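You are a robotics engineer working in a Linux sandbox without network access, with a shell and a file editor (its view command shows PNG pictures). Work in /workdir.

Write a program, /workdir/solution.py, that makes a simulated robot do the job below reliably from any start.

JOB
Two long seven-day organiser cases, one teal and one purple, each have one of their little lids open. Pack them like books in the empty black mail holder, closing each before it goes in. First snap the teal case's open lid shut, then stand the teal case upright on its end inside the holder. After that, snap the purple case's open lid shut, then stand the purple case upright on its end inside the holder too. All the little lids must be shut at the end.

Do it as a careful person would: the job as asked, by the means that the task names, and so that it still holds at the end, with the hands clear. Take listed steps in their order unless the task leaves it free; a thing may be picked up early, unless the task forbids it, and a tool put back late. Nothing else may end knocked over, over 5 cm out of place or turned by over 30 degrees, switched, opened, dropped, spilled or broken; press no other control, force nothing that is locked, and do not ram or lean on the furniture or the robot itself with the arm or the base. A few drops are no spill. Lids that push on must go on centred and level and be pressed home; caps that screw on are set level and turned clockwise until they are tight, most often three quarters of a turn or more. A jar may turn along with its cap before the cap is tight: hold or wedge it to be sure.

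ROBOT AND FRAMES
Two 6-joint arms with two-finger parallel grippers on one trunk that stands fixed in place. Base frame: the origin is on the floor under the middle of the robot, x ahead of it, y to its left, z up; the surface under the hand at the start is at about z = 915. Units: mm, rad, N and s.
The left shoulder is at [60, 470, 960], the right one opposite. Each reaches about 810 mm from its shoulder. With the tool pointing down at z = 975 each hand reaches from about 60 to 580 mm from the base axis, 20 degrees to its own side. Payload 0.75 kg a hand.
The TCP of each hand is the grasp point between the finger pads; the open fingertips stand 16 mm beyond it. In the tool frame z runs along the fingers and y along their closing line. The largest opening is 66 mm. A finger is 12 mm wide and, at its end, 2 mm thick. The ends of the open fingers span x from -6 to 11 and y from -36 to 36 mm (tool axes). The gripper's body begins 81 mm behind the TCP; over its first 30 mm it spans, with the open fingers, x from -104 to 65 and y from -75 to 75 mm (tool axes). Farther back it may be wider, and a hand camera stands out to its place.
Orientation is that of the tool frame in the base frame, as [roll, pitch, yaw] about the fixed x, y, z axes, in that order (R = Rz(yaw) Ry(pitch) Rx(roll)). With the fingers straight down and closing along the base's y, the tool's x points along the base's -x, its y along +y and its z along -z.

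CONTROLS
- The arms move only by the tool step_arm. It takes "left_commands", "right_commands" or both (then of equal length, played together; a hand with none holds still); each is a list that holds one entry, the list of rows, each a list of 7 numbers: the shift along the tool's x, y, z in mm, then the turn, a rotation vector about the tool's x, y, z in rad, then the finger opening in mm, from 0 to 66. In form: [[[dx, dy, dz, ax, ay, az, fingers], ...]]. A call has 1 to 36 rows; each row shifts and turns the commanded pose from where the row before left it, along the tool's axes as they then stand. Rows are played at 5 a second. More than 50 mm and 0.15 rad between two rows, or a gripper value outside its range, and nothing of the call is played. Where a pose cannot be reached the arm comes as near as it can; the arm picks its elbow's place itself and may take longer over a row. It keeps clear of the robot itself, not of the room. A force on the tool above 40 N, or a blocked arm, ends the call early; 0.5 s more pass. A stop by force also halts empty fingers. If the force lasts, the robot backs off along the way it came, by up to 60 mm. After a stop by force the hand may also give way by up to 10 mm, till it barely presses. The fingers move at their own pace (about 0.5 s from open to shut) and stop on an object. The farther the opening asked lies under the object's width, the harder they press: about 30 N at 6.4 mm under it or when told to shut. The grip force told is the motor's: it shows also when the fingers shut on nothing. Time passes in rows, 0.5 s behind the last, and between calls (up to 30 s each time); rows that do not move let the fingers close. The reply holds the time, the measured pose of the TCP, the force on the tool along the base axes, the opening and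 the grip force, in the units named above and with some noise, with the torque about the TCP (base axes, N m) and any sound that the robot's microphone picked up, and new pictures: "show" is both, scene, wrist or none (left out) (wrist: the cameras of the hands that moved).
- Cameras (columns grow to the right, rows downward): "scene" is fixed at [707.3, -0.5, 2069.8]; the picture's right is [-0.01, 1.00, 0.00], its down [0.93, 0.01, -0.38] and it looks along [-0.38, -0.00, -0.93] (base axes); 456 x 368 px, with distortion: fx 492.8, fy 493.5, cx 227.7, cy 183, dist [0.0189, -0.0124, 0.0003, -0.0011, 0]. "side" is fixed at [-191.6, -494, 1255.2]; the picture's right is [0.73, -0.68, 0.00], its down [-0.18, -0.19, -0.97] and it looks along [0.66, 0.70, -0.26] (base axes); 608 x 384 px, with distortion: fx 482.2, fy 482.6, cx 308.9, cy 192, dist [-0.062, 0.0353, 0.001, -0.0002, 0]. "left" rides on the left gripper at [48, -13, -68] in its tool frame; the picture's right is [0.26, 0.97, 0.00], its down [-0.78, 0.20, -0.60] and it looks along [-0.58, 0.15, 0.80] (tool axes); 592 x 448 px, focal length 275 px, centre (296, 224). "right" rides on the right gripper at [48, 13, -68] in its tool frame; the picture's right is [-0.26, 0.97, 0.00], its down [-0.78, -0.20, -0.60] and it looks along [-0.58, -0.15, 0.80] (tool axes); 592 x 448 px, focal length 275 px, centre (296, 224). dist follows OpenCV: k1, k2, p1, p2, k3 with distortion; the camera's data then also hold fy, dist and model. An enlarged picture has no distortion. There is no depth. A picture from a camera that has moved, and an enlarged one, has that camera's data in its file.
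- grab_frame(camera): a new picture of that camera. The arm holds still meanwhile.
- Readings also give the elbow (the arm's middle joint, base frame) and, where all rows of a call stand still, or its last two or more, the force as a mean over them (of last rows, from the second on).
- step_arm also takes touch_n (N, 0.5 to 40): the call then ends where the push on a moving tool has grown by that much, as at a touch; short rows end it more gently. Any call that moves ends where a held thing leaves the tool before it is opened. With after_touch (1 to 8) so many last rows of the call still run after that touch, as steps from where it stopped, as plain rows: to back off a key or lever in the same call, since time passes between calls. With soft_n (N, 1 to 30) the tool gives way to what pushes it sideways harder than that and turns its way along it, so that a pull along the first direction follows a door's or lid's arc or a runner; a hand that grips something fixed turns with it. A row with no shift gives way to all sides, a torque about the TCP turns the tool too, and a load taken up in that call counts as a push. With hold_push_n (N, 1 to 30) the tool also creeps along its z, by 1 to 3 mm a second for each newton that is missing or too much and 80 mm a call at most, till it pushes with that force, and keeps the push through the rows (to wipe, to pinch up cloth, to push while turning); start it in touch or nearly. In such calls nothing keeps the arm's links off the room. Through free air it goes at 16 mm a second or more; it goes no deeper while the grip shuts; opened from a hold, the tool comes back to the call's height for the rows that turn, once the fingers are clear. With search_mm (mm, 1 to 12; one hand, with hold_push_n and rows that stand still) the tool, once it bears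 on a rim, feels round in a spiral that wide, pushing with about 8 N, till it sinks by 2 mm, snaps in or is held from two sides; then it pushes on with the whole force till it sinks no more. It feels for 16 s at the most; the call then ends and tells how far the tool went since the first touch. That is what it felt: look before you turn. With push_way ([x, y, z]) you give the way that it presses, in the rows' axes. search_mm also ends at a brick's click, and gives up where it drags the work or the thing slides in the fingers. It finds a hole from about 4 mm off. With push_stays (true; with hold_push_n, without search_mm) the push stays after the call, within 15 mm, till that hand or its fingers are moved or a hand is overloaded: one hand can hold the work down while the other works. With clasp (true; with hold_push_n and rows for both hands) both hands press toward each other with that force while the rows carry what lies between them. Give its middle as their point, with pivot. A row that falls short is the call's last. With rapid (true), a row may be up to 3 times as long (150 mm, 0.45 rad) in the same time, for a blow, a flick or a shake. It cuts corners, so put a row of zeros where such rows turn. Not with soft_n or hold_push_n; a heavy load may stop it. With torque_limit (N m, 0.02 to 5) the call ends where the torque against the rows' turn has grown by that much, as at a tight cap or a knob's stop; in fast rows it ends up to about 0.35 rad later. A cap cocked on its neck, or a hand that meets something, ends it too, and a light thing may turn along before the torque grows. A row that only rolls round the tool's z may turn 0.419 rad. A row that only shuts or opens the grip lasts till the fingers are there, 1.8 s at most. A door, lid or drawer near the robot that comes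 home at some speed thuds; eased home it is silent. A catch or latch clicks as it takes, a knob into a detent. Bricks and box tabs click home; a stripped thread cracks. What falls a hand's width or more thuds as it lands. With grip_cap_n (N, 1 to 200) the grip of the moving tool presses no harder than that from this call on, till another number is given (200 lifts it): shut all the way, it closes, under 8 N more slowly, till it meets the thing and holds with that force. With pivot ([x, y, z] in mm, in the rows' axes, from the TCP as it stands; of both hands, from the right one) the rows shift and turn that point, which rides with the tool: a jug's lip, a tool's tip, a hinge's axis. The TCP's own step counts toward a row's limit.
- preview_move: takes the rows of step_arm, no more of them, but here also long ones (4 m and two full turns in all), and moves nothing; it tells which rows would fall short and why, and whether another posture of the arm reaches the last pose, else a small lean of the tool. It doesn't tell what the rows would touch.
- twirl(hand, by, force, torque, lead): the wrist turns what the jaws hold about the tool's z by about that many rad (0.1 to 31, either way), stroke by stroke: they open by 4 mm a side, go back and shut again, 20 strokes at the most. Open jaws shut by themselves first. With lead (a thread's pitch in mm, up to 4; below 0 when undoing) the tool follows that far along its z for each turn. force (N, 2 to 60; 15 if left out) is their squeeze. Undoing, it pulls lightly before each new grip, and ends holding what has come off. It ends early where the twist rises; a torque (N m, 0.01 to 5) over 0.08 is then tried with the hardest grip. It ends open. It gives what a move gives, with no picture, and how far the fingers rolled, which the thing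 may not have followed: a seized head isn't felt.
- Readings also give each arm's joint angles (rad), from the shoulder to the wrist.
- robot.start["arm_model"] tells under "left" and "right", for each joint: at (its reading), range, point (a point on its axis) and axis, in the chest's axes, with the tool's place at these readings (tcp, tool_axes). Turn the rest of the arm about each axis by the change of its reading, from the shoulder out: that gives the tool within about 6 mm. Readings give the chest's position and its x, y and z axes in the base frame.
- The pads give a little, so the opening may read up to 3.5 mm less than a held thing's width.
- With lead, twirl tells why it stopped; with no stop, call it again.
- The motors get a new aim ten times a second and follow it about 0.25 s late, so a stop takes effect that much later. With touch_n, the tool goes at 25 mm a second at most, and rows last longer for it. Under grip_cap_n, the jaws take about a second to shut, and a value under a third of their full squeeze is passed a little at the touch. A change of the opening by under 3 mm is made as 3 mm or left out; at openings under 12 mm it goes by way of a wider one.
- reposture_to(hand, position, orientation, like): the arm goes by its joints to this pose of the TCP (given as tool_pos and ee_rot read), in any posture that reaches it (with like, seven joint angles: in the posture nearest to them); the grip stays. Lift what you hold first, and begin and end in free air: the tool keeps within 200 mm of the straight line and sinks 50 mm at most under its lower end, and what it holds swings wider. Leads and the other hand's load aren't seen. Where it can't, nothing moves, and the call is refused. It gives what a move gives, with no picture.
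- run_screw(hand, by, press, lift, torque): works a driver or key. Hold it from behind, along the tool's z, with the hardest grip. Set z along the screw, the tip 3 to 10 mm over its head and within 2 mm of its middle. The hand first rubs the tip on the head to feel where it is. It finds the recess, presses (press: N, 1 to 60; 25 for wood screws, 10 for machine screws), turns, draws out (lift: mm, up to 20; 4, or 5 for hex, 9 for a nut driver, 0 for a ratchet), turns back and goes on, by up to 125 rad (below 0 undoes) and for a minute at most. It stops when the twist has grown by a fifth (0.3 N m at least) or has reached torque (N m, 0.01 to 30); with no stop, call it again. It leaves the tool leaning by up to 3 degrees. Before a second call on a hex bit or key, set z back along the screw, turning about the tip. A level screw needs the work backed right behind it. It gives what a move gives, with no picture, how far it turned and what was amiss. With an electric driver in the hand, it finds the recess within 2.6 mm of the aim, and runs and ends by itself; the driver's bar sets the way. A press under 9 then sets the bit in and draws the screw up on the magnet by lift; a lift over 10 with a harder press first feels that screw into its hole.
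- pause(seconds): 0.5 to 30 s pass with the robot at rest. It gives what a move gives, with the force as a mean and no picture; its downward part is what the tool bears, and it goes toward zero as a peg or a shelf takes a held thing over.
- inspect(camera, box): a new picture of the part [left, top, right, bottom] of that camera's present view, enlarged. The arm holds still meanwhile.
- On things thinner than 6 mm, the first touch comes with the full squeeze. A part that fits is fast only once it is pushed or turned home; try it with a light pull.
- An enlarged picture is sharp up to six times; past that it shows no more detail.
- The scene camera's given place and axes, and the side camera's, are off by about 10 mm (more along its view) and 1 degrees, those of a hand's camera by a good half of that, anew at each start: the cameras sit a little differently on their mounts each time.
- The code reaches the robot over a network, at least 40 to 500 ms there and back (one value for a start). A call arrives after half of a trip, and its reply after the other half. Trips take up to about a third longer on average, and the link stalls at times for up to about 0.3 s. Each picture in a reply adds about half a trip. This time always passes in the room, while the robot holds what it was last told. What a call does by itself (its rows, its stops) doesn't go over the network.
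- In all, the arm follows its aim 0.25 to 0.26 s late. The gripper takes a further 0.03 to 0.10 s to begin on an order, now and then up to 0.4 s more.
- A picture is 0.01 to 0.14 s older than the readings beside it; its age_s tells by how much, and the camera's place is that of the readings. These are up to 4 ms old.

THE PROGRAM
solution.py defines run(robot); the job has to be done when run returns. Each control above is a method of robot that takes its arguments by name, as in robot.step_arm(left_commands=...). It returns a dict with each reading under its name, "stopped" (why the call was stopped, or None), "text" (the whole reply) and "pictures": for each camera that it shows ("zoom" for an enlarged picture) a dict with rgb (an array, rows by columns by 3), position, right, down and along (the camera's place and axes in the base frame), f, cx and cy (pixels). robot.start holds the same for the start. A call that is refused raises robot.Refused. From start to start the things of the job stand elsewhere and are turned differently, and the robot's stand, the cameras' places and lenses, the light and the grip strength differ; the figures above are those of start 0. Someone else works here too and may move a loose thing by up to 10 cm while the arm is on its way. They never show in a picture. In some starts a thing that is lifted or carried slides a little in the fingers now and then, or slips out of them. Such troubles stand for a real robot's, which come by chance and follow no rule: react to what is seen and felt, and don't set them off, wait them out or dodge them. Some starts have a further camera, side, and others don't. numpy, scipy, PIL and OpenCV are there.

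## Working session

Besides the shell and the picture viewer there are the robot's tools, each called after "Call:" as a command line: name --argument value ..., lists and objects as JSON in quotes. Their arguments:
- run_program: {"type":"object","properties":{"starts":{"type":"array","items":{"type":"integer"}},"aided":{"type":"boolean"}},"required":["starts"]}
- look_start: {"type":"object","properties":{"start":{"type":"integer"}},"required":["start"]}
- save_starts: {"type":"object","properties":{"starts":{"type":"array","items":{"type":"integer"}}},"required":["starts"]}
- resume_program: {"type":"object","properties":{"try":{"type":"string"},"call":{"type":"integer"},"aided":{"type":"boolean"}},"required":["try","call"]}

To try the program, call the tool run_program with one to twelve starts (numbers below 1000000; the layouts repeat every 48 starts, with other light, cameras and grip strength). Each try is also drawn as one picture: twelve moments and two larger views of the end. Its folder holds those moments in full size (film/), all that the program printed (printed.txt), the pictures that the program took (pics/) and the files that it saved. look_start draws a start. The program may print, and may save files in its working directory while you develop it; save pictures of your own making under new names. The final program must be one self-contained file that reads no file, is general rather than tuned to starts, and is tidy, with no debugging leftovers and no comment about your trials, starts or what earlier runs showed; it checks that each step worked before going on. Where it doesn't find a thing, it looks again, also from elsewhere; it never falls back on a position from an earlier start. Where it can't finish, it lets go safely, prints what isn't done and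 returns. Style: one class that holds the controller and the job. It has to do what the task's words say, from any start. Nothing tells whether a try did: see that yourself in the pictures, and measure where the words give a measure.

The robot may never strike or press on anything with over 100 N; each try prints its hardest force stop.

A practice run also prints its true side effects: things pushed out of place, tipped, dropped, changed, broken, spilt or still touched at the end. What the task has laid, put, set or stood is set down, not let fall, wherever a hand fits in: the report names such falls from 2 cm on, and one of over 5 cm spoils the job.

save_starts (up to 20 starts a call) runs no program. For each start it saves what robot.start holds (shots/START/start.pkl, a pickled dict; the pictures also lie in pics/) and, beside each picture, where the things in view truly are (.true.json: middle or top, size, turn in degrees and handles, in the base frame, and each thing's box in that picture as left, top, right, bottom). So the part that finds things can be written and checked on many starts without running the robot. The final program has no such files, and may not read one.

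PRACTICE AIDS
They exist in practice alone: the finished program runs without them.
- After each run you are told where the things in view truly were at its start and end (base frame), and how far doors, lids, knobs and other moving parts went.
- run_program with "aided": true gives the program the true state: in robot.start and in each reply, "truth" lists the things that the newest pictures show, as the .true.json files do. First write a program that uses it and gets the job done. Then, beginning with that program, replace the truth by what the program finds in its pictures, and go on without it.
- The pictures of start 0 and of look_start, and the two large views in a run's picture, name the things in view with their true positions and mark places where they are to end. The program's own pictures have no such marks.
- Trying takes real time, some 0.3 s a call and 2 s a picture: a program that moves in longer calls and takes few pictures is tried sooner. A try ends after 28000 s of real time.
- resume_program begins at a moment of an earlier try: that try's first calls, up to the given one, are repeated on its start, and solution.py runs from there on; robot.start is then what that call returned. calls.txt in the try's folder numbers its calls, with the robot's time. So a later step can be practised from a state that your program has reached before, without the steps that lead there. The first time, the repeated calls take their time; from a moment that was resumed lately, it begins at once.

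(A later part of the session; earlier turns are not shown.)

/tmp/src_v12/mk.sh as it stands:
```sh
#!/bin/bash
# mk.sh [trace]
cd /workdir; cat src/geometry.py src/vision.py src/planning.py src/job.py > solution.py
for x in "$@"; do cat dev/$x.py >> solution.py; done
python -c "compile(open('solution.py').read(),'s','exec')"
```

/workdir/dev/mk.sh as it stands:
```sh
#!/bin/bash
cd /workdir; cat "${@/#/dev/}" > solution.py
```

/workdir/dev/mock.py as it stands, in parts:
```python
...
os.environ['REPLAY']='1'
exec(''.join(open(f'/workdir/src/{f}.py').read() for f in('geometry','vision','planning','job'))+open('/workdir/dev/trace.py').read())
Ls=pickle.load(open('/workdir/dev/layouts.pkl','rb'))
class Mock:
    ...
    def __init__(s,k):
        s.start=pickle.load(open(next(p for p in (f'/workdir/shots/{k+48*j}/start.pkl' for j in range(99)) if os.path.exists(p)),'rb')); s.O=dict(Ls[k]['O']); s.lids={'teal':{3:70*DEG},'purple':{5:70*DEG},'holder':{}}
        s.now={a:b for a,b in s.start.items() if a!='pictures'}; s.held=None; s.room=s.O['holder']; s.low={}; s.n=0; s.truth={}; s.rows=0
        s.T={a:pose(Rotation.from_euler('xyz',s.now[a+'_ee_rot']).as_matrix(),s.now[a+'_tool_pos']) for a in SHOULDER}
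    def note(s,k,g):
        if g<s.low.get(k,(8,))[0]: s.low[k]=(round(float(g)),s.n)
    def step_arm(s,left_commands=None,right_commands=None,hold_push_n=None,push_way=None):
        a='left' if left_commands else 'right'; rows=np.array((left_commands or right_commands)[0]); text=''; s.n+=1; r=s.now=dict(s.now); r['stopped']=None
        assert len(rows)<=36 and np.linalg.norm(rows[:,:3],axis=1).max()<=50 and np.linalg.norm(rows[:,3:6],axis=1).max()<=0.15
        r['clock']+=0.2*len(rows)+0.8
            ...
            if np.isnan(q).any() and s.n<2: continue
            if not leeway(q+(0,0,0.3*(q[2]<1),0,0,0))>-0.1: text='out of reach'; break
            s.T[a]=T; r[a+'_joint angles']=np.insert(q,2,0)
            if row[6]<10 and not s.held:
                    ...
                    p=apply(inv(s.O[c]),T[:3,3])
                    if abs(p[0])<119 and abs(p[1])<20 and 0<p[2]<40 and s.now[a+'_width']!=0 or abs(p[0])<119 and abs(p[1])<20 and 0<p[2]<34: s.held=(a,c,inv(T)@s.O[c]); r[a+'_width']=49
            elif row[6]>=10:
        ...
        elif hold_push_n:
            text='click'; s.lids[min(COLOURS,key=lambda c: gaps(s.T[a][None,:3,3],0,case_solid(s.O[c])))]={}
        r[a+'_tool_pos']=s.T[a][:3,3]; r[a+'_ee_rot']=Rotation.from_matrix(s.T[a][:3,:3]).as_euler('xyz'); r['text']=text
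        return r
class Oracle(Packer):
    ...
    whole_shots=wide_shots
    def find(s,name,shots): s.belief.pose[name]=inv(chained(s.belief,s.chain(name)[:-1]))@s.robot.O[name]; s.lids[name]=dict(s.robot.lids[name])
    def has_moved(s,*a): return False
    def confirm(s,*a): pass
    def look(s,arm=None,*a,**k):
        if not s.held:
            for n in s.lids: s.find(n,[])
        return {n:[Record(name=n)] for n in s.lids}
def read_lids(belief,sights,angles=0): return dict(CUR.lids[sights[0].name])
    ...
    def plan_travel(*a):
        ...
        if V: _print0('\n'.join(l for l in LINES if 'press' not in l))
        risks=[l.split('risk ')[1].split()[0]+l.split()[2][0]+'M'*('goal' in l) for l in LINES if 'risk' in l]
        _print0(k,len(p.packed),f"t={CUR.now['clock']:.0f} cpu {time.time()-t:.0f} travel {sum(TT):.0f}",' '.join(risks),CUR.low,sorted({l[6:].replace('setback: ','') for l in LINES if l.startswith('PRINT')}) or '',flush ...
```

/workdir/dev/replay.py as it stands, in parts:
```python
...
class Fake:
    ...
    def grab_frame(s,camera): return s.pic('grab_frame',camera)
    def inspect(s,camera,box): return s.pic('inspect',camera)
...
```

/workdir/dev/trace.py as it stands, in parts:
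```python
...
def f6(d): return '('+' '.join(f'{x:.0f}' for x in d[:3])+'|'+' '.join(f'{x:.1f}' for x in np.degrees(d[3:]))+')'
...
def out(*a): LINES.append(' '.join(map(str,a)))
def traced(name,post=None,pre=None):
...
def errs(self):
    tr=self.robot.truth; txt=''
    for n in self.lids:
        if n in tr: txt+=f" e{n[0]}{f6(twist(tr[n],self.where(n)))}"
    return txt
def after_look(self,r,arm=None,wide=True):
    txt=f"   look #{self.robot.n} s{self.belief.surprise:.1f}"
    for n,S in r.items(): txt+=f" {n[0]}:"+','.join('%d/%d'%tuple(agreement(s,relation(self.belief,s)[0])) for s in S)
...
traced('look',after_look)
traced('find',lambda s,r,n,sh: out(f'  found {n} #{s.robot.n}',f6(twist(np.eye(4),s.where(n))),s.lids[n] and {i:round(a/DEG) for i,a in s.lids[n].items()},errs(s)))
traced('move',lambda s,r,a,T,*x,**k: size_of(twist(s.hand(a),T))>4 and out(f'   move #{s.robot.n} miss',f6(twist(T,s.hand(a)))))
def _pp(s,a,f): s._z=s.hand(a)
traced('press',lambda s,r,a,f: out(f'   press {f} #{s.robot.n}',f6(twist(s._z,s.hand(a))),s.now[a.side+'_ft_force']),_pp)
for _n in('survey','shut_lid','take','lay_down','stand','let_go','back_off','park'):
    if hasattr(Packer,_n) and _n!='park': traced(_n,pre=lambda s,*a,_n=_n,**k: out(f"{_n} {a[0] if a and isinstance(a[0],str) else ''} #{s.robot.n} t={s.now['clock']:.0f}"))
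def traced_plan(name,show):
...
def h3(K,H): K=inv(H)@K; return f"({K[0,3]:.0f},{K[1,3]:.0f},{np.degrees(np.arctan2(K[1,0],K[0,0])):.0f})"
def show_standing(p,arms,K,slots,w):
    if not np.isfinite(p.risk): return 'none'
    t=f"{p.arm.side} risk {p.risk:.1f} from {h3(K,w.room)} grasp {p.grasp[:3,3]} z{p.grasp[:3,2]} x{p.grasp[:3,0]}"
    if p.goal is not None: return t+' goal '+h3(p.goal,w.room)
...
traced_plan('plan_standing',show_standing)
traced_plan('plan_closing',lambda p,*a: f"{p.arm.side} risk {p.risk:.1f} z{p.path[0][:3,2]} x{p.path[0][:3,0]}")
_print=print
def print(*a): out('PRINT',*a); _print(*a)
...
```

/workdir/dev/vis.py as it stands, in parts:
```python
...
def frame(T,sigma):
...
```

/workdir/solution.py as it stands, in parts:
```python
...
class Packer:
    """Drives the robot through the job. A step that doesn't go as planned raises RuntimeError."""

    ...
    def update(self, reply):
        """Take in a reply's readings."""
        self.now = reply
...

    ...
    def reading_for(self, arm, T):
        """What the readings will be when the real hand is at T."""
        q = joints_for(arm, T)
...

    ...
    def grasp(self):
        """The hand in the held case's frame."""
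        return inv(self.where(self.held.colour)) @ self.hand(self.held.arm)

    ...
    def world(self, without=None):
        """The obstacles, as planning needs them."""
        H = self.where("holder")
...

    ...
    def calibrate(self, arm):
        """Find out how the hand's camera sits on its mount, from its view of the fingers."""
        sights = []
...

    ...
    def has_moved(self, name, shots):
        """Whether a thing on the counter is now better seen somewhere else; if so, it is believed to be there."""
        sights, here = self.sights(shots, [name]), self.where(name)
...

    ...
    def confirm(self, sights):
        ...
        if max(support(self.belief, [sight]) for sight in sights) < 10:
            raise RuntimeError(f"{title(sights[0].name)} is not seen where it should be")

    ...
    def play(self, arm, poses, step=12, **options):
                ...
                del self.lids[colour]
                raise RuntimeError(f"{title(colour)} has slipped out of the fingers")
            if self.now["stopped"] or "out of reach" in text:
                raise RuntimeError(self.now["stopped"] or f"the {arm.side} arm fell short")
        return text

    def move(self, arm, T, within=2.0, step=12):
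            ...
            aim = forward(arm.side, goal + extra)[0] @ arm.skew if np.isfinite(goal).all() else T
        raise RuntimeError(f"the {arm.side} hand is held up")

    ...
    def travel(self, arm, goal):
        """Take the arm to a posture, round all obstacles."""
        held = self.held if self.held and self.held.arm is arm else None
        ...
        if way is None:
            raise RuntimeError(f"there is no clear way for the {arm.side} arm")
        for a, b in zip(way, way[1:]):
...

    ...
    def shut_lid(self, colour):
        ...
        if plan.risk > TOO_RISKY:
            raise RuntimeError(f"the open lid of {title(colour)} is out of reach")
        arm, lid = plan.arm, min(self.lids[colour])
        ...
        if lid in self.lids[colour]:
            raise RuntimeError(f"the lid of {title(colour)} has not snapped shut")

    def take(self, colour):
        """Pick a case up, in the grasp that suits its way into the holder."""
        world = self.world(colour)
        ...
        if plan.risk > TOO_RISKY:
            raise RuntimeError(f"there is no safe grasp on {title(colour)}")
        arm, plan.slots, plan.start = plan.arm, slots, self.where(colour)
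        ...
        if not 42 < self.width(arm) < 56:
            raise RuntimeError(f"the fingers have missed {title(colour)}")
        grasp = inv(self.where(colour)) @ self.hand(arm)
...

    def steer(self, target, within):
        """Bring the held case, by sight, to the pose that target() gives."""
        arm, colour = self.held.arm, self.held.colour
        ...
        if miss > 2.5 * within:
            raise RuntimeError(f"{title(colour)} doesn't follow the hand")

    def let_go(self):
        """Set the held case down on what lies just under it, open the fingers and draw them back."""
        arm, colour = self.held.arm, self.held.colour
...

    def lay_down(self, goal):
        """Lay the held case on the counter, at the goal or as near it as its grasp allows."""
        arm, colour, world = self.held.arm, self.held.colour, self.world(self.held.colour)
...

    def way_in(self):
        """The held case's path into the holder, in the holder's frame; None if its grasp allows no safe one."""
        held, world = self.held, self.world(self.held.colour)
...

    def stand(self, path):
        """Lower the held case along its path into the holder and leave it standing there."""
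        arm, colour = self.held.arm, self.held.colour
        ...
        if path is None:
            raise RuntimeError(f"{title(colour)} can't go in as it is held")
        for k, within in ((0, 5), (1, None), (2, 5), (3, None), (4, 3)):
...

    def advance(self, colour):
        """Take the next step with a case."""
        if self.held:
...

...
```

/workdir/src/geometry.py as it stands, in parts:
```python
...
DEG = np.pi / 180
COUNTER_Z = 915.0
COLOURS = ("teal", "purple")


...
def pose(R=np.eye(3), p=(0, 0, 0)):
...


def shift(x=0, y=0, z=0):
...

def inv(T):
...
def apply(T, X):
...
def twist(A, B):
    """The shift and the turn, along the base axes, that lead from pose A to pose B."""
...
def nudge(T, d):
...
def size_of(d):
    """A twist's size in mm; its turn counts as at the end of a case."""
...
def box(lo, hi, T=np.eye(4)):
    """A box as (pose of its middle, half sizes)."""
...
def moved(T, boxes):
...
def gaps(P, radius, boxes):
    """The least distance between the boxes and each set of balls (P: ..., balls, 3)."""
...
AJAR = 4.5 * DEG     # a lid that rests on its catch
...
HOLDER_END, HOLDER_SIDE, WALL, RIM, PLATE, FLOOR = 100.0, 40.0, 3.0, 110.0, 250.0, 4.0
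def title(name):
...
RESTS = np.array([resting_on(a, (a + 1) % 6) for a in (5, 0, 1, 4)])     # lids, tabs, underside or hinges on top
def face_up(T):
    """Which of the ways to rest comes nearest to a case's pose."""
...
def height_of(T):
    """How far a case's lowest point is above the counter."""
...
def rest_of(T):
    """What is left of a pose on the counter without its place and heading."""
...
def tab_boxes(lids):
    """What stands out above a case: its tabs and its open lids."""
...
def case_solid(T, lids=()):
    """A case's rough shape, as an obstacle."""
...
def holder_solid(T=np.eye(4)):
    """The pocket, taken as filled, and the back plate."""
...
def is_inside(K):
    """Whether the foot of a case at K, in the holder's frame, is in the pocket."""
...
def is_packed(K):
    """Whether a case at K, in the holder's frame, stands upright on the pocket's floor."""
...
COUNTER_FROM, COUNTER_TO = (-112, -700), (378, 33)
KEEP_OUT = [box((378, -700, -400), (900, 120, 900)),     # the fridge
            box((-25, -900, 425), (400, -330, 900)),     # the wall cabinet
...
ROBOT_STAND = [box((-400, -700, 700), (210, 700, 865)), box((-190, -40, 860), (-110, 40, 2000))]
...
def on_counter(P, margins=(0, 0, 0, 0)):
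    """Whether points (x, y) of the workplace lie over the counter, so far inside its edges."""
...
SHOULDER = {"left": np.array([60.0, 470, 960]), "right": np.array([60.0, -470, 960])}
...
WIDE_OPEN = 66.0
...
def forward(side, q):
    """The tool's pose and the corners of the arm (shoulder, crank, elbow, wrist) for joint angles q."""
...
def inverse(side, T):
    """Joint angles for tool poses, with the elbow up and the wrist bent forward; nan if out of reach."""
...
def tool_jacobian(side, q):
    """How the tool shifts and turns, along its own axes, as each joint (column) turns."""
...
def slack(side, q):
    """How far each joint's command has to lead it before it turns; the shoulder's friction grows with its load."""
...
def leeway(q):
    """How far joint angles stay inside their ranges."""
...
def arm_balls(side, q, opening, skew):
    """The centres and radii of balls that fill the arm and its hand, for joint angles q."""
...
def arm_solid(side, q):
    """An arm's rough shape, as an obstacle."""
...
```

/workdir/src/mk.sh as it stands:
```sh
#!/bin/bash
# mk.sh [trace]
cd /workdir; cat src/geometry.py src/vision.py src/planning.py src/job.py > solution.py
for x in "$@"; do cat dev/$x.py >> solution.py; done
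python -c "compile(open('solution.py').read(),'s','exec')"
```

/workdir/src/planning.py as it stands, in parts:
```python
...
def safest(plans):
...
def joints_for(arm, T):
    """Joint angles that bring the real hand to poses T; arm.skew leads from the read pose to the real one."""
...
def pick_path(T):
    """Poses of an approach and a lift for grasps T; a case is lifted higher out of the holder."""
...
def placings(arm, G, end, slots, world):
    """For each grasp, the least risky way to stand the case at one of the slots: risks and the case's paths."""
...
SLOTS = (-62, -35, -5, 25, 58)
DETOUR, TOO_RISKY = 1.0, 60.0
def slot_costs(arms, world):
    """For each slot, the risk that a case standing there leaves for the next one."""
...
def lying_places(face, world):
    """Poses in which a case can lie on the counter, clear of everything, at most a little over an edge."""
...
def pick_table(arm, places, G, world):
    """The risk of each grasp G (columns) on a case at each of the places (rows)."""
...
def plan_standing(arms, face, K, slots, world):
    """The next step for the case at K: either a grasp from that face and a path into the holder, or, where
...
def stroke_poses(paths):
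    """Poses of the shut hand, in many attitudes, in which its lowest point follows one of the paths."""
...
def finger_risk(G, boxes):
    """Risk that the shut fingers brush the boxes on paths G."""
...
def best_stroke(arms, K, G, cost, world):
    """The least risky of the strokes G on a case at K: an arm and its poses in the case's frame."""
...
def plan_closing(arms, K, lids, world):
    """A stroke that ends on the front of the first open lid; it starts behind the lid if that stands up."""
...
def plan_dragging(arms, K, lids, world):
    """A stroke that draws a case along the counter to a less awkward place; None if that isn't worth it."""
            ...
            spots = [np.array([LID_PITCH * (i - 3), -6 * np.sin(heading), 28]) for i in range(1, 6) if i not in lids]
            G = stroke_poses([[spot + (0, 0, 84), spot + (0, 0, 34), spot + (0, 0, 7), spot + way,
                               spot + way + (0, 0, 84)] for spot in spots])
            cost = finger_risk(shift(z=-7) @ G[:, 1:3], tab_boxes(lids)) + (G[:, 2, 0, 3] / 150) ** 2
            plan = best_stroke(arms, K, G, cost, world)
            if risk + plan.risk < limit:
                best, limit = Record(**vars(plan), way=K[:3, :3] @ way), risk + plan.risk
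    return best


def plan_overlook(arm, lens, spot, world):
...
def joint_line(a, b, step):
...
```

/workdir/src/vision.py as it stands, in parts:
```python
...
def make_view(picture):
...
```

```bash
cd /workdir; cat > src/job.py <<'E'


# ---------------------------------------------------------------- the job

class Packer:
    """Drives the robot through the job. A step that doesn't go as planned raises RuntimeError."""

    def __init__(self, robot):
        self.robot, self.now = robot, robot.start
        views = {name: make_view(picture) for name, picture in robot.start["pictures"].items()}
        self.cameras = {name: views[name] for name in ("scene", "side") if name in views}
        self.belief = blank_belief()
        for name, view in self.cameras.items():
            assume(self.belief, name, view.T, (8, 8, 8, 0.7, 0.7, 0.7))
        self.arms = [Record(side=side, skew=np.eye(4), jacobian=np.zeros((6, 6)), lead=np.zeros(6), avoid=[],
                            opening=WIDE_OPEN, home=None, seen_at=None, trail=[]) for side in SHOULDER]
        for arm in self.arms:
            lens = inv(self.reading(arm)) @ views[arm.side].T
            assume(self.belief, arm.side, np.eye(4), (3, 3, 3, 1.5, 1.5, 4))
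            assume(self.belief, arm.side + " lens", lens, (4, 4, 5, 0.4, 0.4, 0.4))
        self.found = []        # the things whose places are known
        self.displaced = []    # those that the last look found somewhere else
        self.lids = {name: {} for name in ("holder",) + COLOURS}      # the open lids, with their angles
        self.packed = []       # the cases that stand in the holder
        self.held = None       # the case in the fingers: its colour, the arm, the grasp and the plan
        self.corner = None     # where the holder first stood, once it has been moved
        self.slots = None      # the places along the holder for the first case, with their costs
        self.aim = None        # the pose that a hand last went for
        self.shunned = []      # such poses that led to a setback
        self.clicks = 0
        self.unsure = True     # whether everything has to be looked at before the next step
        self.update(robot.start)

    # ------------------------------------------------------------ where things are

    def update(self, reply):
        """Take in a reply's readings."""
        self.now = reply
        for arm in self.arms:
            before, arm.jacobian = arm.jacobian, tool_jacobian(arm.side, self.joints(arm))
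            carry_over(self.belief, arm.side, arm.jacobian - before)
        self.believe(self.belief)

    def reading(self, arm):
        R = Rotation.from_euler("xyz", self.now[arm.side + "_ee_rot"]).as_matrix()
        return pose(R, self.now[arm.side + "_tool_pos"])

    def joints(self, arm):
        return np.delete(self.now[arm.side + "_joint angles"], 2)

    def width(self, arm):
        return self.now[arm.side + "_width"]

    def hand(self, arm):
        return self.reading(arm) @ arm.skew

    def reading_for(self, arm, T):
        """What the readings will be when the real hand is at T."""
        q = joints_for(arm, T)
        change = tool_jacobian(arm.side, q) - arm.jacobian if np.isfinite(q).all() else np.zeros((6, 6))
        return T @ inv(nudge(arm.skew, change @ self.belief.offsets[arm.side + " joints"]))

    def other(self, arm):
        return self.arms[arm is self.arms[0]]

    def chain(self, name):
        if self.held and name == self.held.colour:
            return [self.reading(self.held.arm), self.held.arm.side, name, inv(self.held.grasp)]
        return ["holder", name] if name in self.packed else [name]

    def where(self, name):
        return chained(self.belief, self.chain(name))

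    def from_holder(self, colour):
        return inv(self.where("holder")) @ self.where(colour)

    def grasp(self):
        """The hand in the held case's frame."""
        return inv(self.where(self.held.colour)) @ self.hand(self.held.arm)

    def shape(self, name):
        T = self.where(name)
        return holder_solid(T) if name == "holder" else case_solid(T, self.lids[name])

    def world(self, without=None):
        """The obstacles, as planning needs them."""
        H = self.where("holder")
        room = H if self.corner is None else self.corner
        cases = [colour for colour in COLOURS if colour != without and colour in self.found]
        return Record(H=H, room=room, holder=holder_solid(H), fixed=moved(room, KEEP_OUT) + ROBOT_STAND,
                      counter=box((*COUNTER_FROM, -400), (*COUNTER_TO, 0), room), shunned=self.shunned,
                      standing=[b for colour in cases if colour in self.packed for b in self.shape(colour)],
                      lying=[b for colour in cases if colour not in self.packed for b in self.shape(colour)])

    # ------------------------------------------------------------ looking

    def believe(self, belief):
        self.belief = belief
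        for arm in self.arms:
            arm.skew = belief.pose[arm.side]

    def wide_shots(self, margin, boxes=()):
        """The fixed cameras' pictures, enlarged round the boxes and the things found, with the cameras' chains."""
        corners = np.array(list(product((-1, 1), repeat=3)))
        boxes = [*boxes] + [b for name in self.found for b in self.shape(name)]
        points = np.vstack([apply(T, corners * half) for T, half in boxes])
        shots = []
        for camera, whole in self.cameras.items():
            X = apply(inv(self.belief.pose[camera]), points)
            u, rim = project(whole, X), margin * whole.K[0, 0] / X[:, 2].mean()
            half = min(((np.ptp(u, axis=0) + 2 * rim) / whole.size).max(), 1) * whole.size / 2
            middle = np.clip((u.min(0) + u.max(0)) / 2, half, whole.size - half)
            part = np.r_[middle - half, middle + half].round().astype(int).tolist()
            view = make_view(self.robot.inspect(camera=camera, box=part)["pictures"]["zoom"])
            shots.append((view, [camera, inv(whole.T) @ view.T]))
        return shots

    def whole_shots(self):
        return [(make_view(self.robot.grab_frame(camera=camera)["pictures"][camera]), [camera])
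                for camera in self.cameras]

    def hand_shot(self, arm):
        view = make_view(self.robot.grab_frame(camera=arm.side)["pictures"][arm.side])
        return view, [self.reading(arm), arm.side, arm.side + " lens"]

    def sights(self, shots, name):
        balls = [arm_balls(arm.side, self.joints(arm), self.width(arm), arm.skew) for arm in self.arms]
        centres, radii = map(np.concatenate, zip(*balls))
        others = [b for other in self.found if other != name for b in self.shape(other)]
        sights = []
        for view, eye in shots:
            T = chained(self.belief, eye)
            screens = others + [self.world().counter] * bool(T[2, 3] < COUNTER_Z + 10)
            sights.append(Record(name=name, lids=self.lids[name], view=view, eye=eye, thing=self.chain(name),
                                 depth=depth_map(view, T, centres, radii, screens)))
        return sights

    def finger_sight(self, arm, shot):
        view, eye = shot
        return Record(name="fingers", opening=self.width(arm), view=view, eye=eye, thing=eye[:2],
                      depth=np.full(view.im.shape[:2], 1e4, np.float32))

    def calibrate(self, arm):
        """Find out how the hand's camera sits on its mount, from its view of the fingers."""
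        sights = []
        for opening in (35, WIDE_OPEN):
            self.grip(arm, opening)
            sights.append(self.finger_sight(arm, self.hand_shot(arm)))
        self.believe(adjusted(self.belief, sights, (8, 5, 3)))

    def find_holder(self, shots):
        """Search for the holder, among the poses that leave the cases on the counter."""
        cases = [self.where(colour)[:, 3] for colour in COLOURS if colour in self.found]
        sights = self.sights(shots, "holder")
        T = poses_on_counter(self.belief, sights, [np.eye(4)], cases[-1] if cases else AHEAD, 450)
        astray = sum(~on_counter((inv(T) @ case)[:, :2], (0, 0, 0, 70)) for case in cases) + np.zeros(len(T))
        best = identify(self.belief, sights, best_fits(self.belief, sights, T[astray == astray.min()], 5), 30 * LEVEL)
        if best.score < 15:
            raise RuntimeError("the holder is not to be seen")
        self.believe(best.belief)
        self.found = [name for name in self.found if name != "holder"] + ["holder"]

    def case_fits(self, sights, here):
        """The best fits of a case, last known to be 'here', among ever less likely kinds of poses."""
        def fit(T, free, spread):
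            return identify(self.belief, sights, best_fits(self.belief, sights, T, 3, free), spread)

        def lying(rests):
            return poses_on_counter(self.belief, sights, rests, AHEAD, 500)

        H = self.where("holder")
        if "holder" in self.found and is_inside(inv(H) @ here):
            yield identify(self.belief, sights, [here], 3 * ANYHOW)
        yield fit(lying(RESTS[:1]), LEVEL, 30 * LEVEL)
        if "holder" in self.found:
            yield fit(H @ poses_in_holder(), ANYHOW, 6 * ANYHOW)
            yield fit(lying(RESTS[1:]), LEVEL, 10 * LEVEL + ANYHOW)
            yield fit(lying(propped_rests()), ANYHOW, 6 * ANYHOW)

    def find_case(self, colour, shots):
        """Search for a case and note whether it stands in the holder; whether it was found."""
        here, best = self.where(colour), Record(score=-15, share=0)
        self.found, self.packed = ([name for name in names if name != colour] for names in (self.found, self.packed))
        assume(self.belief, colour, here, ANYHOW)
        for fit in self.case_fits(self.sights(shots, colour), here):
            if fit.score > best.score + 20:
                best = fit
            if best.share > 0.75:
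                break
        if best.score < 5:
            return False
        self.believe(best.belief)
        self.found.append(colour)
        self.lids[colour] = {**dict.fromkeys(self.lids[colour], AJAR), **best.lids}
        if "holder" in self.found and is_packed(self.from_holder(colour)) and not self.lids[colour]:
            self.note_packed(colour)
        return True

    def note_packed(self, colour):
        assume(self.belief, colour, self.from_holder(colour), (4, 4, 2, 3, 3, 3))
        self.packed.append(colour)

    def seek(self, colour):
        """Search for a case with a hand's camera as well, over the counter and over the holder."""
        for spot in apply(self.world().room, [(60, -170, 0)])[0], apply(self.where("holder"), (0, 0, RIM)):
            plan = safest([plan_overlook(arm, self.belief.pose[arm.side + " lens"], spot, self.world())
                           for arm in self.arms])
            self.reach(plan.arm, plan.pose)
            self.look(plan.arm)
            found = self.find_case(colour, self.whole_shots() + [self.hand_shot(plan.arm)])
            self.park(plan.arm)
            if found:
                return
        raise RuntimeError(f"{title(colour)} is not to be seen")

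    def has_moved(self, name, shots):
        """Whether a thing on the counter is now better seen somewhere else; if so, it is believed to be there."""
        sights, here = self.sights(shots, name), self.where(name)
        near = poses_on_counter(self.belief, sights, [rest_of(here)], here[:2, 3], 140)
        places = best_fits(self.belief, sights, near, 2)
        fits, way = fit_at(self.belief, sights, np.array([here, places[0]])), twist(here, places[0])
        if fits[1] < fits[0] + 0.05 or np.linalg.norm(way[:2]) < 9 and abs(np.sin(way[5])) < 0.07:
            return False
        best = identify(self.belief, sights, places, 10 * LEVEL)
        if best.score < max(identify(self.belief, sights, [here], 2 * LEVEL).score, 0) + 40:
            return False
        self.believe(best.belief)
        far = size_of(twist(here, self.where(name))) > 12
        if far and name == "holder" and self.corner is None:
            self.corner = here
        return far

    def has_slid(self, sights, belief):
        """Whether the held case is better seen somewhere else in the fingers than that belief has it."""
        if share_seen(belief, sights) > 0.7:
            return False
        colour, slip = self.held.colour, self.belief.pose[self.held.colour]
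        places = [slip, *best_fits(self.belief, sights, poses_in_hand(slip), 2, ANYHOW)]
        best = identify(self.belief, sights, places, 6 * ANYHOW)
        if best.score < support(belief, sights) + 25:
            return False
        assume(self.belief, colour, best.belief.pose[colour], 2 * ANYHOW)
        return True

    def look(self, arm, wide=True):
        """Bring the belief up to date with a hand's camera and, if wide, the fixed ones; each thing's sights."""
        if arm.seen_at is None:
            self.calibrate(arm)
        close, shots = self.hand_shot(arm), self.wide_shots(70) if wide else []
        loose = [name for name in self.found if self.chain(name) == [name]]
        self.displaced = [name for name in loose if wide and self.has_moved(name, shots)]
        for name in loose:
            loosen(self.belief, name, LEVEL)
        way = 0 if arm.seen_at is None else min(np.linalg.norm(self.joints(arm) - arm.seen_at), 1)
        loosen(self.belief, arm.side, np.repeat([1 + 2 * way, 0.7 + way], 3))
        arm.seen_at = self.joints(arm)
        if self.held:
            loosen(self.belief, self.held.colour, (3, 1, 3, 2, 4, 2))
        seen = {name: self.sights(shots + [close], name) for name in self.found}
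        sights, fingers = sum(seen.values(), []), [] if self.held else [self.finger_sight(arm, close)]
        belief = adjusted(self.belief, sights + fingers)
        if self.held and self.has_slid(seen[self.held.colour], belief):
            belief = adjusted(self.belief, sights)
        sound = [sight for sight in sights if share_seen(belief, [sight]) > 0.25]
        self.believe(belief if len(sound) == len(sights) else adjusted(self.belief, sound + fingers))
        return seen

    def confirm(self, sights):
        """Make sure that the last look saw a thing where it is believed to be, and found nothing moved."""
        if self.displaced:
            self.aim = None
            raise RuntimeError(f"{title(self.displaced[0])} has been moved")
        if max(support(self.belief, [sight]) for sight in sights) < 10:
            raise RuntimeError(f"{title(sights[0].name)} is not seen where it should be")

    def first_look(self):
        """Find the things roughly, before an arm moves far; if the holder is hidden, draw the hands back a little."""
        shots = self.whole_shots()
        for colour in COLOURS:
            self.find_case(colour, shots)
        try:
            self.find_holder(self.wide_shots(300) if self.found else shots)
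        except RuntimeError:
            for arm in self.arms:
                self.play(arm, np.array([shift(-30, 0, 20) @ self.hand(arm)]), 6)
                arm.trail.clear()
            raise

    def survey(self):
        """Move both arms out of the way and find everything afresh."""
        if "holder" not in self.found:
            self.first_look()
        for arm in self.arms:
            self.park(arm)
        shots = self.wide_shots(50, [box(*WORK_AREA, self.world().room)])
        if self.arms[0].avoid:
            self.has_moved("holder", shots)
        else:
            self.find_holder(shots)
        for arm in self.arms:
            arm.avoid = arm_solid(self.other(arm).side, self.other(arm).home)
        for colour in [colour for colour in COLOURS if not self.find_case(colour, shots)]:
            self.seek(colour)

    # ------------------------------------------------------------ moving

    def waypoints(self, arm, poses):
        """The commands that take the hand through the poses: a joint that turns back gets a lead on its friction."""
        q, start = inverse(arm.side, self.reading(arm)), arm.lead
        for T in poses:
            goal = inverse(arm.side, T)
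            if np.isfinite(goal - q).all():
                most, before = slack(arm.side, goal), arm.lead
                arm.lead = np.clip(before + 6 * (goal - q), -most, most)
                if np.abs(arm.lead - before).max() > 0.005:
                    yield forward(arm.side, q + arm.lead - start)[0]
                T = forward(arm.side, goal + arm.lead - start)[0]
            yield T
            q = goal

    def play(self, arm, poses, step=12, **options):
        """Move the hand through the given poses, at most 'step' mm a row."""
        here, rows, goals = self.reading(arm), [], [self.reading_for(arm, T) for T in poses]
        for goal in goals if options else self.waypoints(arm, goals):
            d = twist(here, goal)
            count = int(max(np.linalg.norm(d[:3]), 280 * np.linalg.norm(d[3:])) / step) + 1
            for T in nudge(here, d * np.arange(1, count + 1)[:, None] / count):
                rows.append([*twist(np.eye(4), inv(here) @ T).tolist(), float(arm.opening)])
                here = T
        arm.trail.append(self.hand(arm))
        for first in range(0, len(rows), 36):
            self.update(self.robot.step_arm(**{arm.side + "_commands": [rows[first:first + 36]]}, **options))
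            self.clicks += "heard" in self.now and "click" in str(self.now["heard"])
            if options or self.now["stopped"]:
                arm.lead = slack(arm.side, self.joints(arm)) * (0, 1, 0, 0, 0, 0)
            if self.held and self.width(self.held.arm) < 15:
                colour, self.held, self.aim = self.held.colour, None, None
                self.found.remove(colour)
                raise RuntimeError(f"{title(colour)} has slipped out of the fingers")
            if self.now["stopped"]:
                raise RuntimeError(f"the {arm.side} arm has met something")
            if "out of reach" in self.now["text"] and size_of(twist(self.hand(arm), poses[-1])) > 20:
                raise RuntimeError(f"the {arm.side} arm fell short")

    def move(self, arm, T, within=2.0, step=12):
        """Move the hand straight to T, and make up for what the soft joints fall short."""
        for attempt in range(8):
            self.play(arm, np.array([T, T]), step)
            if size_of(twist(self.hand(arm), T)) < within + max(attempt - 2, 0):
                return
        raise RuntimeError(f"the {arm.side} hand is held up")

    def grip(self, arm, opening):
        arm.opening = opening
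        self.play(arm, np.array([self.hand(arm)] * 2))

    def press(self, arm, force, over=None):
        """Let the hand sink till it presses with that force; meanwhile it goes to, or stays, over the given pose."""
        here = self.hand(arm)
        T = here if over is None else shift(z=here[2, 3] - over[2, 3]) @ over
        self.play(arm, np.array([T] * 8), 4, hold_push_n=force, push_way=(-here[2, :3]).tolist())

    def travel(self, arm, goal):
        """Take the arm to a posture, round all obstacles."""
        held = self.held if self.held and self.held.arm is arm else None
        load, world = held and inv(self.grasp()), self.world(held and held.colour)
        mover = Record(**{**vars(arm), "avoid": arm_solid(self.other(arm).side, self.joints(self.other(arm)))})
        way = plan_travel(mover, self.joints(arm), goal, load, world) if leeway(goal) > -0.02 else None
        if way is None:
            raise RuntimeError(f"there is no clear way for the {arm.side} arm")
        for a, b in zip(way, way[1:]):
            q = joint_line(a, b, 25 if held else 32)
            for part in np.array_split(q, len(q) // 12 + 1):
                self.play(arm, forward(arm.side, part)[0] @ mover.skew, 40)
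                arm.trail.clear()

    def reach(self, arm, T):
        self.park(self.other(arm))
        self.aim = T
        self.travel(arm, joints_for(arm, T))
        self.move(arm, T, 4)

    def back_off(self, arm):
        """Lift shut fingers off whatever they touch; take others back the way they came out of free air."""
        trail = arm.trail[::-1]
        try:
            if self.width(arm) < 15:
                self.move(arm, shift(z=55) @ self.hand(arm), 15)
            if not self.held:
                self.grip(arm, WIDE_OPEN) if self.width(arm) > 15 else trail.clear()
            if trail:
                self.play(arm, np.array(trail), 8)
            if not self.held:
                self.grip(arm, WIDE_OPEN)
        finally:
            arm.trail.clear()

    def park(self, arm):
        if arm.home is None:
            eyes = [self.belief.pose[camera][:3, 3] for camera in self.cameras]
            arm.home = resting_posture(arm, self.joints(arm), eyes, self.world())
        if np.abs(self.joints(arm) - arm.home).max() > 0.15:
            self.travel(arm, arm.home)

    # ------------------------------------------------------------ the steps

    def stroke(self, colour, plan):
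        """Lead the shut fingers, by sight, along a stroke's path till they hover where they are to press."""
        arm = plan.arm
        self.reach(arm, self.where(colour) @ plan.path[0])
        self.confirm(self.look(arm)[colour])
        self.grip(arm, 0)
        self.move(arm, self.where(colour) @ plan.path[0], 3)
        self.move(arm, self.where(colour) @ plan.path[1], 3)
        self.look(arm, wide=False)
        self.move(arm, self.where(colour) @ plan.path[1])
        self.play(arm, self.where(colour) @ plan.path[2:], 5)
        self.move(arm, self.where(colour) @ plan.path[-1], step=5)

    def lift_off(self, colour, plan):
        """End a stroke: lift the fingers off the case, open them and look at it; its sights."""
        arm = plan.arm
        self.move(arm, shift(z=30) @ self.hand(arm), 8)
        self.move(arm, self.where(colour) @ plan.path[0], 10)
        self.grip(arm, WIDE_OPEN)
        arm.trail.clear()
        loosen(self.belief, colour, 6 * LEVEL)
        return self.look(arm)[colour]

    def drag(self, colour, plan):
        """Draw a case along the counter with the fingertips on its lids."""
        self.stroke(colour, plan)
        start = self.where(colour)
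        self.press(plan.arm, 7, start @ plan.path[-1])
        for _ in range(2):
            self.press(plan.arm, 7, shift(*plan.way) @ start @ plan.path[-1])
        assume(self.belief, colour, shift(*plan.way) @ start, 3 * LEVEL)
        self.lift_off(colour, plan)
        if size_of(twist(shift(*plan.way) @ start, self.where(colour))) > 0.6 * np.linalg.norm(plan.way):
            raise RuntimeError(f"{title(colour)} has not followed the fingers")

    def shut_lid(self, colour):
        """Sweep an open lid forward with the fingertips and press it, harder and harder, till it clicks."""
        plan = plan_closing(self.arms, self.where(colour), self.lids[colour], self.world(colour))
        if plan.risk > TOO_RISKY:
            raise RuntimeError(f"the open lid of {title(colour)} is out of reach")
        arm, lids, clicks = plan.arm, self.lids[colour], self.clicks
        lid = min(lids)
        try:
            self.stroke(colour, plan)
            lids[lid] = AJAR
            loosen(self.belief, colour, 2 * LEVEL)
            self.look(arm, wide=False)
            spot = self.where(colour) @ plan.path[-1]
            self.move(arm, spot, 1.5, 5)
            for force in (8, 12, 16, 20, 24, 27, 30):
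                if self.clicks == clicks:
                    self.press(arm, force, spot)
        finally:
            if self.clicks > clicks:
                del lids[lid]
        sights = self.lift_off(colour, plan)
        if lid in lids and support(self.belief, with_lids(sights, {})) > support(self.belief, sights) + 20:
            del lids[lid]
        lids.update(read_lids(self.belief, sights, (20, 45, 70)))
        if lid in lids:
            raise RuntimeError(f"the lid of {title(colour)} has not snapped shut")

    def take(self, colour):
        """Pick a case up, in the grasp that suits its way into the holder."""
        world, K = self.world(colour), self.where(colour)
        if not self.packed and self.slots is None:
            self.slots = slot_costs(self.arms, world)
        slots = dict.fromkeys(SLOTS, 0) if self.packed else self.slots
        faces = range(4) if is_inside(self.from_holder(colour)) and not self.lids[colour] else [face_up(K)]
        plan = safest([Record(**vars(plan_standing(self.arms, face, K, slots, world)), face=face) for face in faces])
        if plan.risk > TOO_RISKY:
            raise RuntimeError(f"there is no safe grasp on {title(colour)}")
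        arm, plan.slots, plan.start = plan.arm, slots, K
        self.reach(arm, K @ plan.grasp @ shift(z=-55))
        self.confirm(self.look(arm)[colour])
        self.move(arm, self.where(colour) @ plan.grasp @ shift(z=-40))
        self.confirm(self.look(arm, wide=False)[colour])
        self.move(arm, self.where(colour) @ plan.grasp @ shift(z=-34), 1.5)
        self.move(arm, self.where(colour) @ plan.grasp, step=6)
        self.grip(arm, 0)
        if not 20 < self.width(arm) < 58:
            raise RuntimeError(f"the fingers have missed {title(colour)}")
        grasp = inv(self.where(colour)) @ self.hand(arm)
        grasp = grasp @ shift(y=(inv(grasp) @ plan.grasp)[1, 3])      # the fingers have centred the case
        self.held = Record(colour=colour, arm=arm, grasp=grasp, plan=plan)
        assume(self.belief, colour, np.eye(4), (2, 1.5, 2, 3, 3, 3))
        arm.trail = [pick_path(self.hand(arm))[-1]]
        self.move(arm, arm.trail[0], 8, 8)
        arm.trail.clear()
        self.confirm(self.look(arm)[colour])

    def steer(self, target, within):
        """Bring the held case, by sight, to the pose that target() gives."""
        arm, colour = self.held.arm, self.held.colour
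        for _ in range(4):
            self.move(arm, target() @ self.grasp(), 1.5, 8)
            self.confirm(self.look(arm)[colour])
            miss = size_of(twist(self.where(colour), target()))
            if miss < within:
                return
        if miss > 2.5 * within:
            raise RuntimeError(f"{title(colour)} doesn't follow the hand")

    def let_go(self):
        """Set the held case down on what lies just under it, open the fingers and draw them back."""
        arm, colour, start = self.held.arm, self.held.colour, self.hand(self.held.arm)
        for step in range(4):
            before = self.hand(arm)[2, 3]
            self.press(arm, 2, start)
            if step and before - self.hand(arm)[2, 3] < 1.5:
                break
        T = self.where(colour)
        if height_of(T) > FLOOR + 12:
            raise RuntimeError(f"{title(colour)} has not come down")
        self.held = None
        assume(self.belief, colour, T, (4, 4, 2, 2, 2, 3))
        arm.trail = [self.hand(arm) @ shift(z=-50)]
        self.grip(arm, WIDE_OPEN)
        self.move(arm, arm.trail[0], 10, 6)
        arm.trail.clear()

    def lay_down(self, goal):
        """Lay the held case on the counter, at the goal or as near it as its grasp allows."""
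        arm, colour, world = self.held.arm, self.held.colour, self.world(self.held.colour)
        places = lying_places(self.held.plan.face, world)
        risks = pick_table(arm, places, self.grasp()[None], world)[:, 0]
        best = (risks + (np.abs(places - goal)[:, :3] * (10, 10, 10, 0.1)).max((1, 2))).argmin()
        if risks[best] > TOO_RISKY:
            raise RuntimeError(f"there is no place to lay {title(colour)} down")
        self.reach(arm, shift(z=45) @ places[best] @ self.grasp())
        self.confirm(self.look(arm)[colour])
        self.steer(lambda: shift(z=14) @ places[best], 4)
        self.let_go()
        assume(self.belief, colour, places[best], 6 * LEVEL)
        self.confirm(self.look(arm)[colour])

    def way_in(self):
        """The held case's path into the holder, in the holder's frame; None if its grasp allows no safe one."""
        held, world = self.held, self.world(self.held.colour)
        risk, path = placings(held.arm, self.grasp()[None], np.sign(held.plan.path[-1][2, :1]), held.plan.slots, world)
        return inv(world.H) @ path[0] if risk[0] < held.plan.risk + 8 else None

    def stand(self, path):
        """Lower the held case along its path into the holder and leave it standing there."""
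        arm, colour = self.held.arm, self.held.colour
        self.reach(arm, self.where("holder") @ path[0] @ self.grasp())
        seen = self.look(arm)
        self.confirm(seen[colour])
        self.confirm(seen["holder"])
        path = self.way_in()
        if path is None:
            raise RuntimeError(f"{title(colour)} can't go in as it is held")
        if size_of(twist(self.from_holder(colour), path[0])) > 30:
            self.reach(arm, self.where("holder") @ path[0] @ self.grasp())
        for k, within in ((1, 5), (2, None), (3, 5), (4, None), (5, 3)):
            if within:
                self.steer(lambda: self.where("holder") @ path[k], within)
            else:
                self.move(arm, self.where("holder") @ path[k] @ self.grasp(), 3, 8)
        self.let_go()
        self.note_packed(colour)
        self.look(arm)
        self.unsure = True

    def advance(self, colour):
        """Take the next step with a case."""
        if self.held:
            plan = self.held.plan
            path = None if plan.path is None or self.lids[colour] else self.way_in()
            if path is None:
                self.lay_down(plan.start if plan.goal is None else plan.goal)
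            else:
                self.stand(path)
            return
        K = self.where(colour)
        flat = K[2, 2] > 0.99 and height_of(K) < 8
        plan = flat and plan_dragging(self.arms, K, self.lids[colour], self.world(colour))
        if plan:
            self.drag(colour, plan)
        elif self.lids[colour] and K[2, 2] > 0.9:
            self.shut_lid(colour)
        else:
            self.take(colour)

    def attempt(self, step):
        """Take stock if need be, then take a step; whether all went well."""
        self.aim = None
        try:
            if self.unsure:
                for arm in self.arms:
                    if arm.trail:
                        self.back_off(arm)
                if not self.held:
                    self.survey()
                self.unsure = False
            step()
            return True
        except (RuntimeError, self.robot.Refused) as trouble:
            print("setback:", trouble)
            self.shunned += [self.aim] * (self.aim is not None)
            self.unsure = True
            return False

    def unpacked(self):
        return [colour for colour in COLOURS if colour not in self.packed]

    def go_on(self):
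        if self.unpacked():
            self.advance(self.held.colour if self.held else self.unpacked()[0])

    def withdraw(self):
        if self.held:
            self.lay_down(self.held.plan.start)
        for arm in self.arms:
            self.park(arm)

    def run(self):
        setbacks = 0
        for _ in range(MOST_STEPS):
            setbacks += not self.attempt(self.go_on)
            if setbacks > MOST_SETBACKS or not (self.unsure or self.unpacked()):
                break
        for _ in range(3):
            if not self.unpacked() or self.attempt(self.withdraw):
                break
        for colour in self.unpacked():
            if self.lids[colour]:
                print(f"not done: a lid of {title(colour)} is open")
            print(f"not done: {title(colour)} doesn't stand in the holder")


def run(robot):
    Packer(robot).run()
E
python - <<'E'
import sys; sys.path.insert(0,'dev'); from sub import sub
sub('geometry',[('''COLOURS = ("teal", "purple")
''','''AHEAD = (350, 0)     # the middle of the area that is searched
COLOURS = ("teal", "purple")
MOST_STEPS, MOST_SETBACKS = 60, 14
'''),
('''KEEP_OUT = [''','''WORK_AREA = (-130, -330, 0), (330, 40, 40)
KEEP_OUT = [''')])
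sub('planning',[('''            G = stroke_poses([[spot + (0, 0, 84), spot + (0, 0, 34), spot + (0, 0, 7), spot + way,
                               spot + way + (0, 0, 84)] for spot in spots])
            cost = finger_risk(shift(z=-7) @ G[:, 1:3], tab_boxes(lids)) + (G[:, 2, 0, 3] / 150) ** 2
            plan = best_stroke(arms, K, G, cost, world)
            if risk + plan.risk < limit:
                best, limit = Record(**vars(plan), way=K[:3, :3] @ way), risk + plan.risk
''','''            G = stroke_poses([[spot + (0, 0, 84), spot + (0, 0, 34), spot + (0, 0, 7), spot + way,
                               spot + way + (0, 0, 84)] for spot in spots])
            cost = finger_risk(shift(z=-7) @ G[:, 1:3], tab_boxes(lids)) + (G[:, 2, 0, 3] / 150) ** 2
            plan = best_stroke(arms, K, G, cost, world)
            if risk + plan.risk < limit:
                best, limit = Record(arm=plan.arm, path=plan.path[:3], way=K[:3, :3] @ way), risk + plan.risk
''')])
sub('job',[('''        trail = arm.trail[::-1]
        try:
            if self.width(arm) < 15:
                self.move(arm, shift(z=55) @ self.hand(arm), 15)
            if not self.held:
                self.grip(arm, WIDE_OPEN) if self.width(arm) > 15 else trail.clear()
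            if trail:
                self.play(arm, np.array(trail), 8)
            if not self.held:
                self.grip(arm, WIDE_OPEN)
        finally:
''','''        trail, shut = np.array(arm.trail[::-1]), self.width(arm) < 15
        try:
            if shut:
                self.move(arm, shift(z=55) @ self.hand(arm), 15)
            if not self.held:
                self.grip(arm, WIDE_OPEN)
            if not shut:
                self.play(arm, trail, 8)
        finally:
'''),
('apply(self.world().room, [(60, -170, 0)])[0]','apply(self.world().room, (60, -170, 0))')])
sub('/workdir/dev/trace.py',[
('''    for n in self.lids:
        if n in tr''','''    for n in self.found:
        if n in tr'''),
(''' s{self.belief.surprise:.1f}"''','"'),
('''traced('find',lambda s,r,n,sh: out(f'  found {n} #{s.robot.n}',f6(twist(np.eye(4),s.where(n))),s.lids[n] and {i:round(a/DEG) for i,a in s.lids[n].items()},errs(s)))''',
'''def _found(s,r,n,sh):
    S=s.sights(sh,n) if sh and r is not False else []
    out(f'  found {n} #{s.robot.n}',r,f6(twist(np.eye(4),s.where(n))),s.lids[n] and {i:round(a/DEG) for i,a in s.lids[n].items()},'PACKED'*(n in s.packed),','.join('%d/%d'%tuple(agreement(x,relation(s.belief,x)[0])) for x in S),errs(s))
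traced('find_case',_found); traced('find_holder',lambda s,r,sh: _found(s,r,'holder',sh))
traced('has_slid',lambda s,r,*a: r and out('   SLID #%d'%s.robot.n))'''),
('''def _pp(s,a,f): s._z=s.hand(a)
traced('press',lambda s,r,a,f:''','''def _pp(s,a,f,o=None): s._z=s.hand(a)
traced('press',lambda s,r,a,f,o=None:'''),
("('survey','shut_lid',","('survey','seek','drag','shut_lid',"),
("def show_standing(p,arms,K,slots,w):","def show_standing(p,arms,face,K,slots,w):"),
('t=f"{p.arm.side} risk {p.risk:.1f} from','t=f"{p.arm.side} risk {p.risk:.1f} face {face} from'),
('''traced_plan('plan_closing',lambda p,*a: f"{p.arm.side} risk {p.risk:.1f} z{p.path[0][:3,2]} x{p.path[0][:3,0]}")''',
'''traced('stroke',pre=lambda s,c,p: out(f"  stroke 0s {p.arm.side} risk {getattr(p,'risk',0):.1f} z{p.path[0][:3,2]} x{p.path[0][:3,0]} at {p.path[-1][:3,3]}",getattr(p,'way','')))'''),
])
sub('/workdir/dev/mock.py',[
('''            text='click'; s.lids[min(COLOURS,key=lambda c: gaps(s.T[a][None,:3,3],0,case_solid(s.O[c])))]={}
''','''            c=min(COLOURS,key=lambda c: gaps(T0[None,:3,3],0,case_solid(s.O[c])))
            if hold_push_n>7: r['heard']='click'; s.lids[c]={}
            else: s.O[c]=shift(*(s.T[a]-T0)[:2,3])@s.O[c]
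'''),
("r['stopped']=None\n","r['stopped']=None; r.pop('heard',0); T0=s.T[a]\n"),
("if abs(p[0])<119 and abs(p[1])<20 and 0<p[2]<40 and s.now[a+'_width']!=0 or abs(p[0])<119 and abs(p[1])<20 and 0<p[2]<34:","if abs(p[0])<119 and abs(p[1])<20 and -8<p[2]<34 and s.now[a+'_width']!=0:"),
('''    def find(s,name,shots): s.belief.pose[name]=inv(chained(s.belief,s.chain(name)[:-1]))@s.robot.O[name]; s.lids[name]=dict(s.robot.lids[name])
''','''    def find(s,name):
        s.belief.pose[name]=inv(chained(s.belief,s.chain(name)[:-1]))@s.robot.O[name]; s.found=list(dict.fromkeys(s.found+[name])); return True
    def find_holder(s,shots): s.find('holder')
    def find_case(s,c,shots): s.lids[c]=dict(s.robot.lids[c]); return s.find(c)
    def waypoints(s,arm,poses): return poses
'''),
("for n in s.lids: s.find(n,[])","for n in s.found: s.find(n)"),
("{n:[Record(name=n)] for n in s.lids}","{n:[Record(name=n)] for n in s.found}"),
("+'M'*('goal' in l)","+'M'*('goal' in l)+'D'*('stroke' in l and l.count('[')>3)"),
])
E
export OMP_NUM_THREADS=1 OPENBLAS_NUM_THREADS=1; src/mk.sh trace; timeout 500 python -W ignore dev/mock.py v 1 | cut -c1-200
```

```text
survey  #0 t=0
shut_lid teal #6 t=18
  stroke 0s right risk 2.0 z[-0.7 -0.5 -0.5] x[ 0.7 -0.5 -0.5] at [ 6.4  0.8 50.2] 
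take teal #22 t=48
  plan_standing 3s left risk 2750.5 face 0 from (52,-112,164) grasp [70.9 -4.  23.4] z[-0.3  0.  -1. ] x[-1.   0.   0.3] goal (200,-125,75)
PRINT setback: there is no safe grasp on the teal case
survey  #22 t=48
take teal #27 t=58
  plan_standing 3s left risk 2750.5 face 0 from (52,-112,164) grasp [70.9 -4.  23.4] z[-0.3  0.  -1. ] x[-1.   0.   0.3] goal (200,-125,75)
PRINT setback: there is no safe grasp on the teal case
survey  #27 t=58
take teal #27 t=58
  plan_standing 3s left risk 2750.5 face 0 from (52,-112,164) grasp [70.9 -4.  23.4] z[-0.3  0.  -1. ] x[-1.   0.   0.3] goal (200,-125,75)
PRINT setback: there is no safe grasp on the teal case
survey  #27 t=58
take teal #27 t=58
  plan_standing 3s left risk 2750.5 face 0 from (52,-112,164) grasp [70.9 -4.  23.4] z[-0.3  0.  -1. ] x[-1.   0.   0.3] goal (200,-125,75)
PRINT setback: there is no safe grasp on the teal case
survey  #27 t=58
take teal #27 t=58
  plan_standing 2s left risk 2750.5 face 0 from (52,-112,164) grasp [70.9 -4.  23.4] z[-0.3  0.  -1. ] x[-1.   0.   0.3] goal (200,-125,75)
PRINT setback: there is no safe grasp on the teal case
survey  #27 t=58
take teal #27 t=58
  plan_standing 3s left risk 2750.5 face 0 from (52,-112,164) grasp [70.9 -4.  23.4] z[-0.3  0.  -1. ] x[-1.   0.   0.3] goal (200,-125,75)
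PRINT setback: there is no safe grasp on the teal case
survey  #27 t=58
take teal #27 t=58
  plan_standing 2s left risk 2750.5 face 0 from (52,-112,164) grasp [70.9 -4.  23.4] z[-0.3  0.  -1. ] x[-1.   0.   0.3] goal (200,-125,75)
PRINT setback: there is no safe grasp on the teal case
survey  #27 t=58
take teal #27 t=58
  plan_standing 3s left risk 2750.5 face 0 from (52,-112,164) grasp [70.9 -4.  23.4] z[-0.3  0.  -1. ] x[-1.   0.   0.3] goal (200,-125,75)
PRINT setback: there is no safe grasp on the teal case
survey  #27 t=58
take teal #27 t=58
  plan_standing 3s left risk 2750.5 face 0 from (52,-112,164) grasp [70.9 -4.  23.4] z[-0.3  0.  -1. ] x[-1.   0.   0.3] goal (200,-125,75)
PRINT setback: there is no safe grasp on the teal case
survey  #27 t=58
take teal #27 t=58
  plan_standing 3s left risk 2750.5 face 0 from (52,-112,164) grasp [70.9 -4.  23.4] z[-0.3  0.  -1. ] x[-1.   0.   0.3] goal (200,-125,75)
PRINT setback: there is no safe grasp on the teal case
survey  #27 t=58
take teal #27 t=58
  plan_standing 4s left risk 2750.5 face 0 from (52,-112,164) grasp [70.9 -4.  23.4] z[-0.3  0.  -1. ] x[-1.   0.   0.3] goal (200,-125,75)
PRINT setback: there is no safe grasp on the teal case
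survey  #27 t=58
take teal #27 t=58
  plan_standing 2s left risk 2750.5 face 0 from (52,-112,164) grasp [70.9 -4.  23.4] z[-0.3  0.  -1. ] x[-1.   0.   0.3] goal (200,-125,75)
PRINT setback: there is no safe grasp on the teal case
survey  #27 t=58
take teal #27 t=58
  plan_standing 3s left risk 2750.5 face 0 from (52,-112,164) grasp [70.9 -4.  23.4] z[-0.3  0.  -1. ] x[-1.   0.   0.3] goal (200,-125,75)
PRINT setback: there is no safe grasp on the teal case
survey  #27 t=58
take teal #27 t=58
  plan_standing 3s left risk 2750.5 face 0 from (52,-112,164) grasp [70.9 -4.  23.4] z[-0.3  0.  -1. ] x[-1.   0.   0.3] goal (200,-125,75)
PRINT setback: there is no safe grasp on the teal case
survey  #27 t=58
take teal #27 t=58
  plan_standing 2s left risk 2750.5 face 0 from (52,-112,164) grasp [70.9 -4.  23.4] z[-0.3  0.  -1. ] x[-1.   0.   0.3] goal (200,-125,75)
PRINT setback: there is no safe grasp on the teal case
survey  #27 t=58
PRINT not done: the teal case doesn't stand in the holder
PRINT not done: a lid of the purple case is open
PRINT not done: the purple case doesn't stand in the holder
1 0 t=58 cpu 51 travel 4 2.0r 2750.5lM 2750.5lM 2750.5lM 2750.5lM 2750.5lM 2750.5lM 2750.5lM 2750.5lM 2750.5lM 2750.5lM 2750.5lM 2750.5lM 2750.5lM 2750.5lM 2750.5lM {} ['not done: a lid of the purple 
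```

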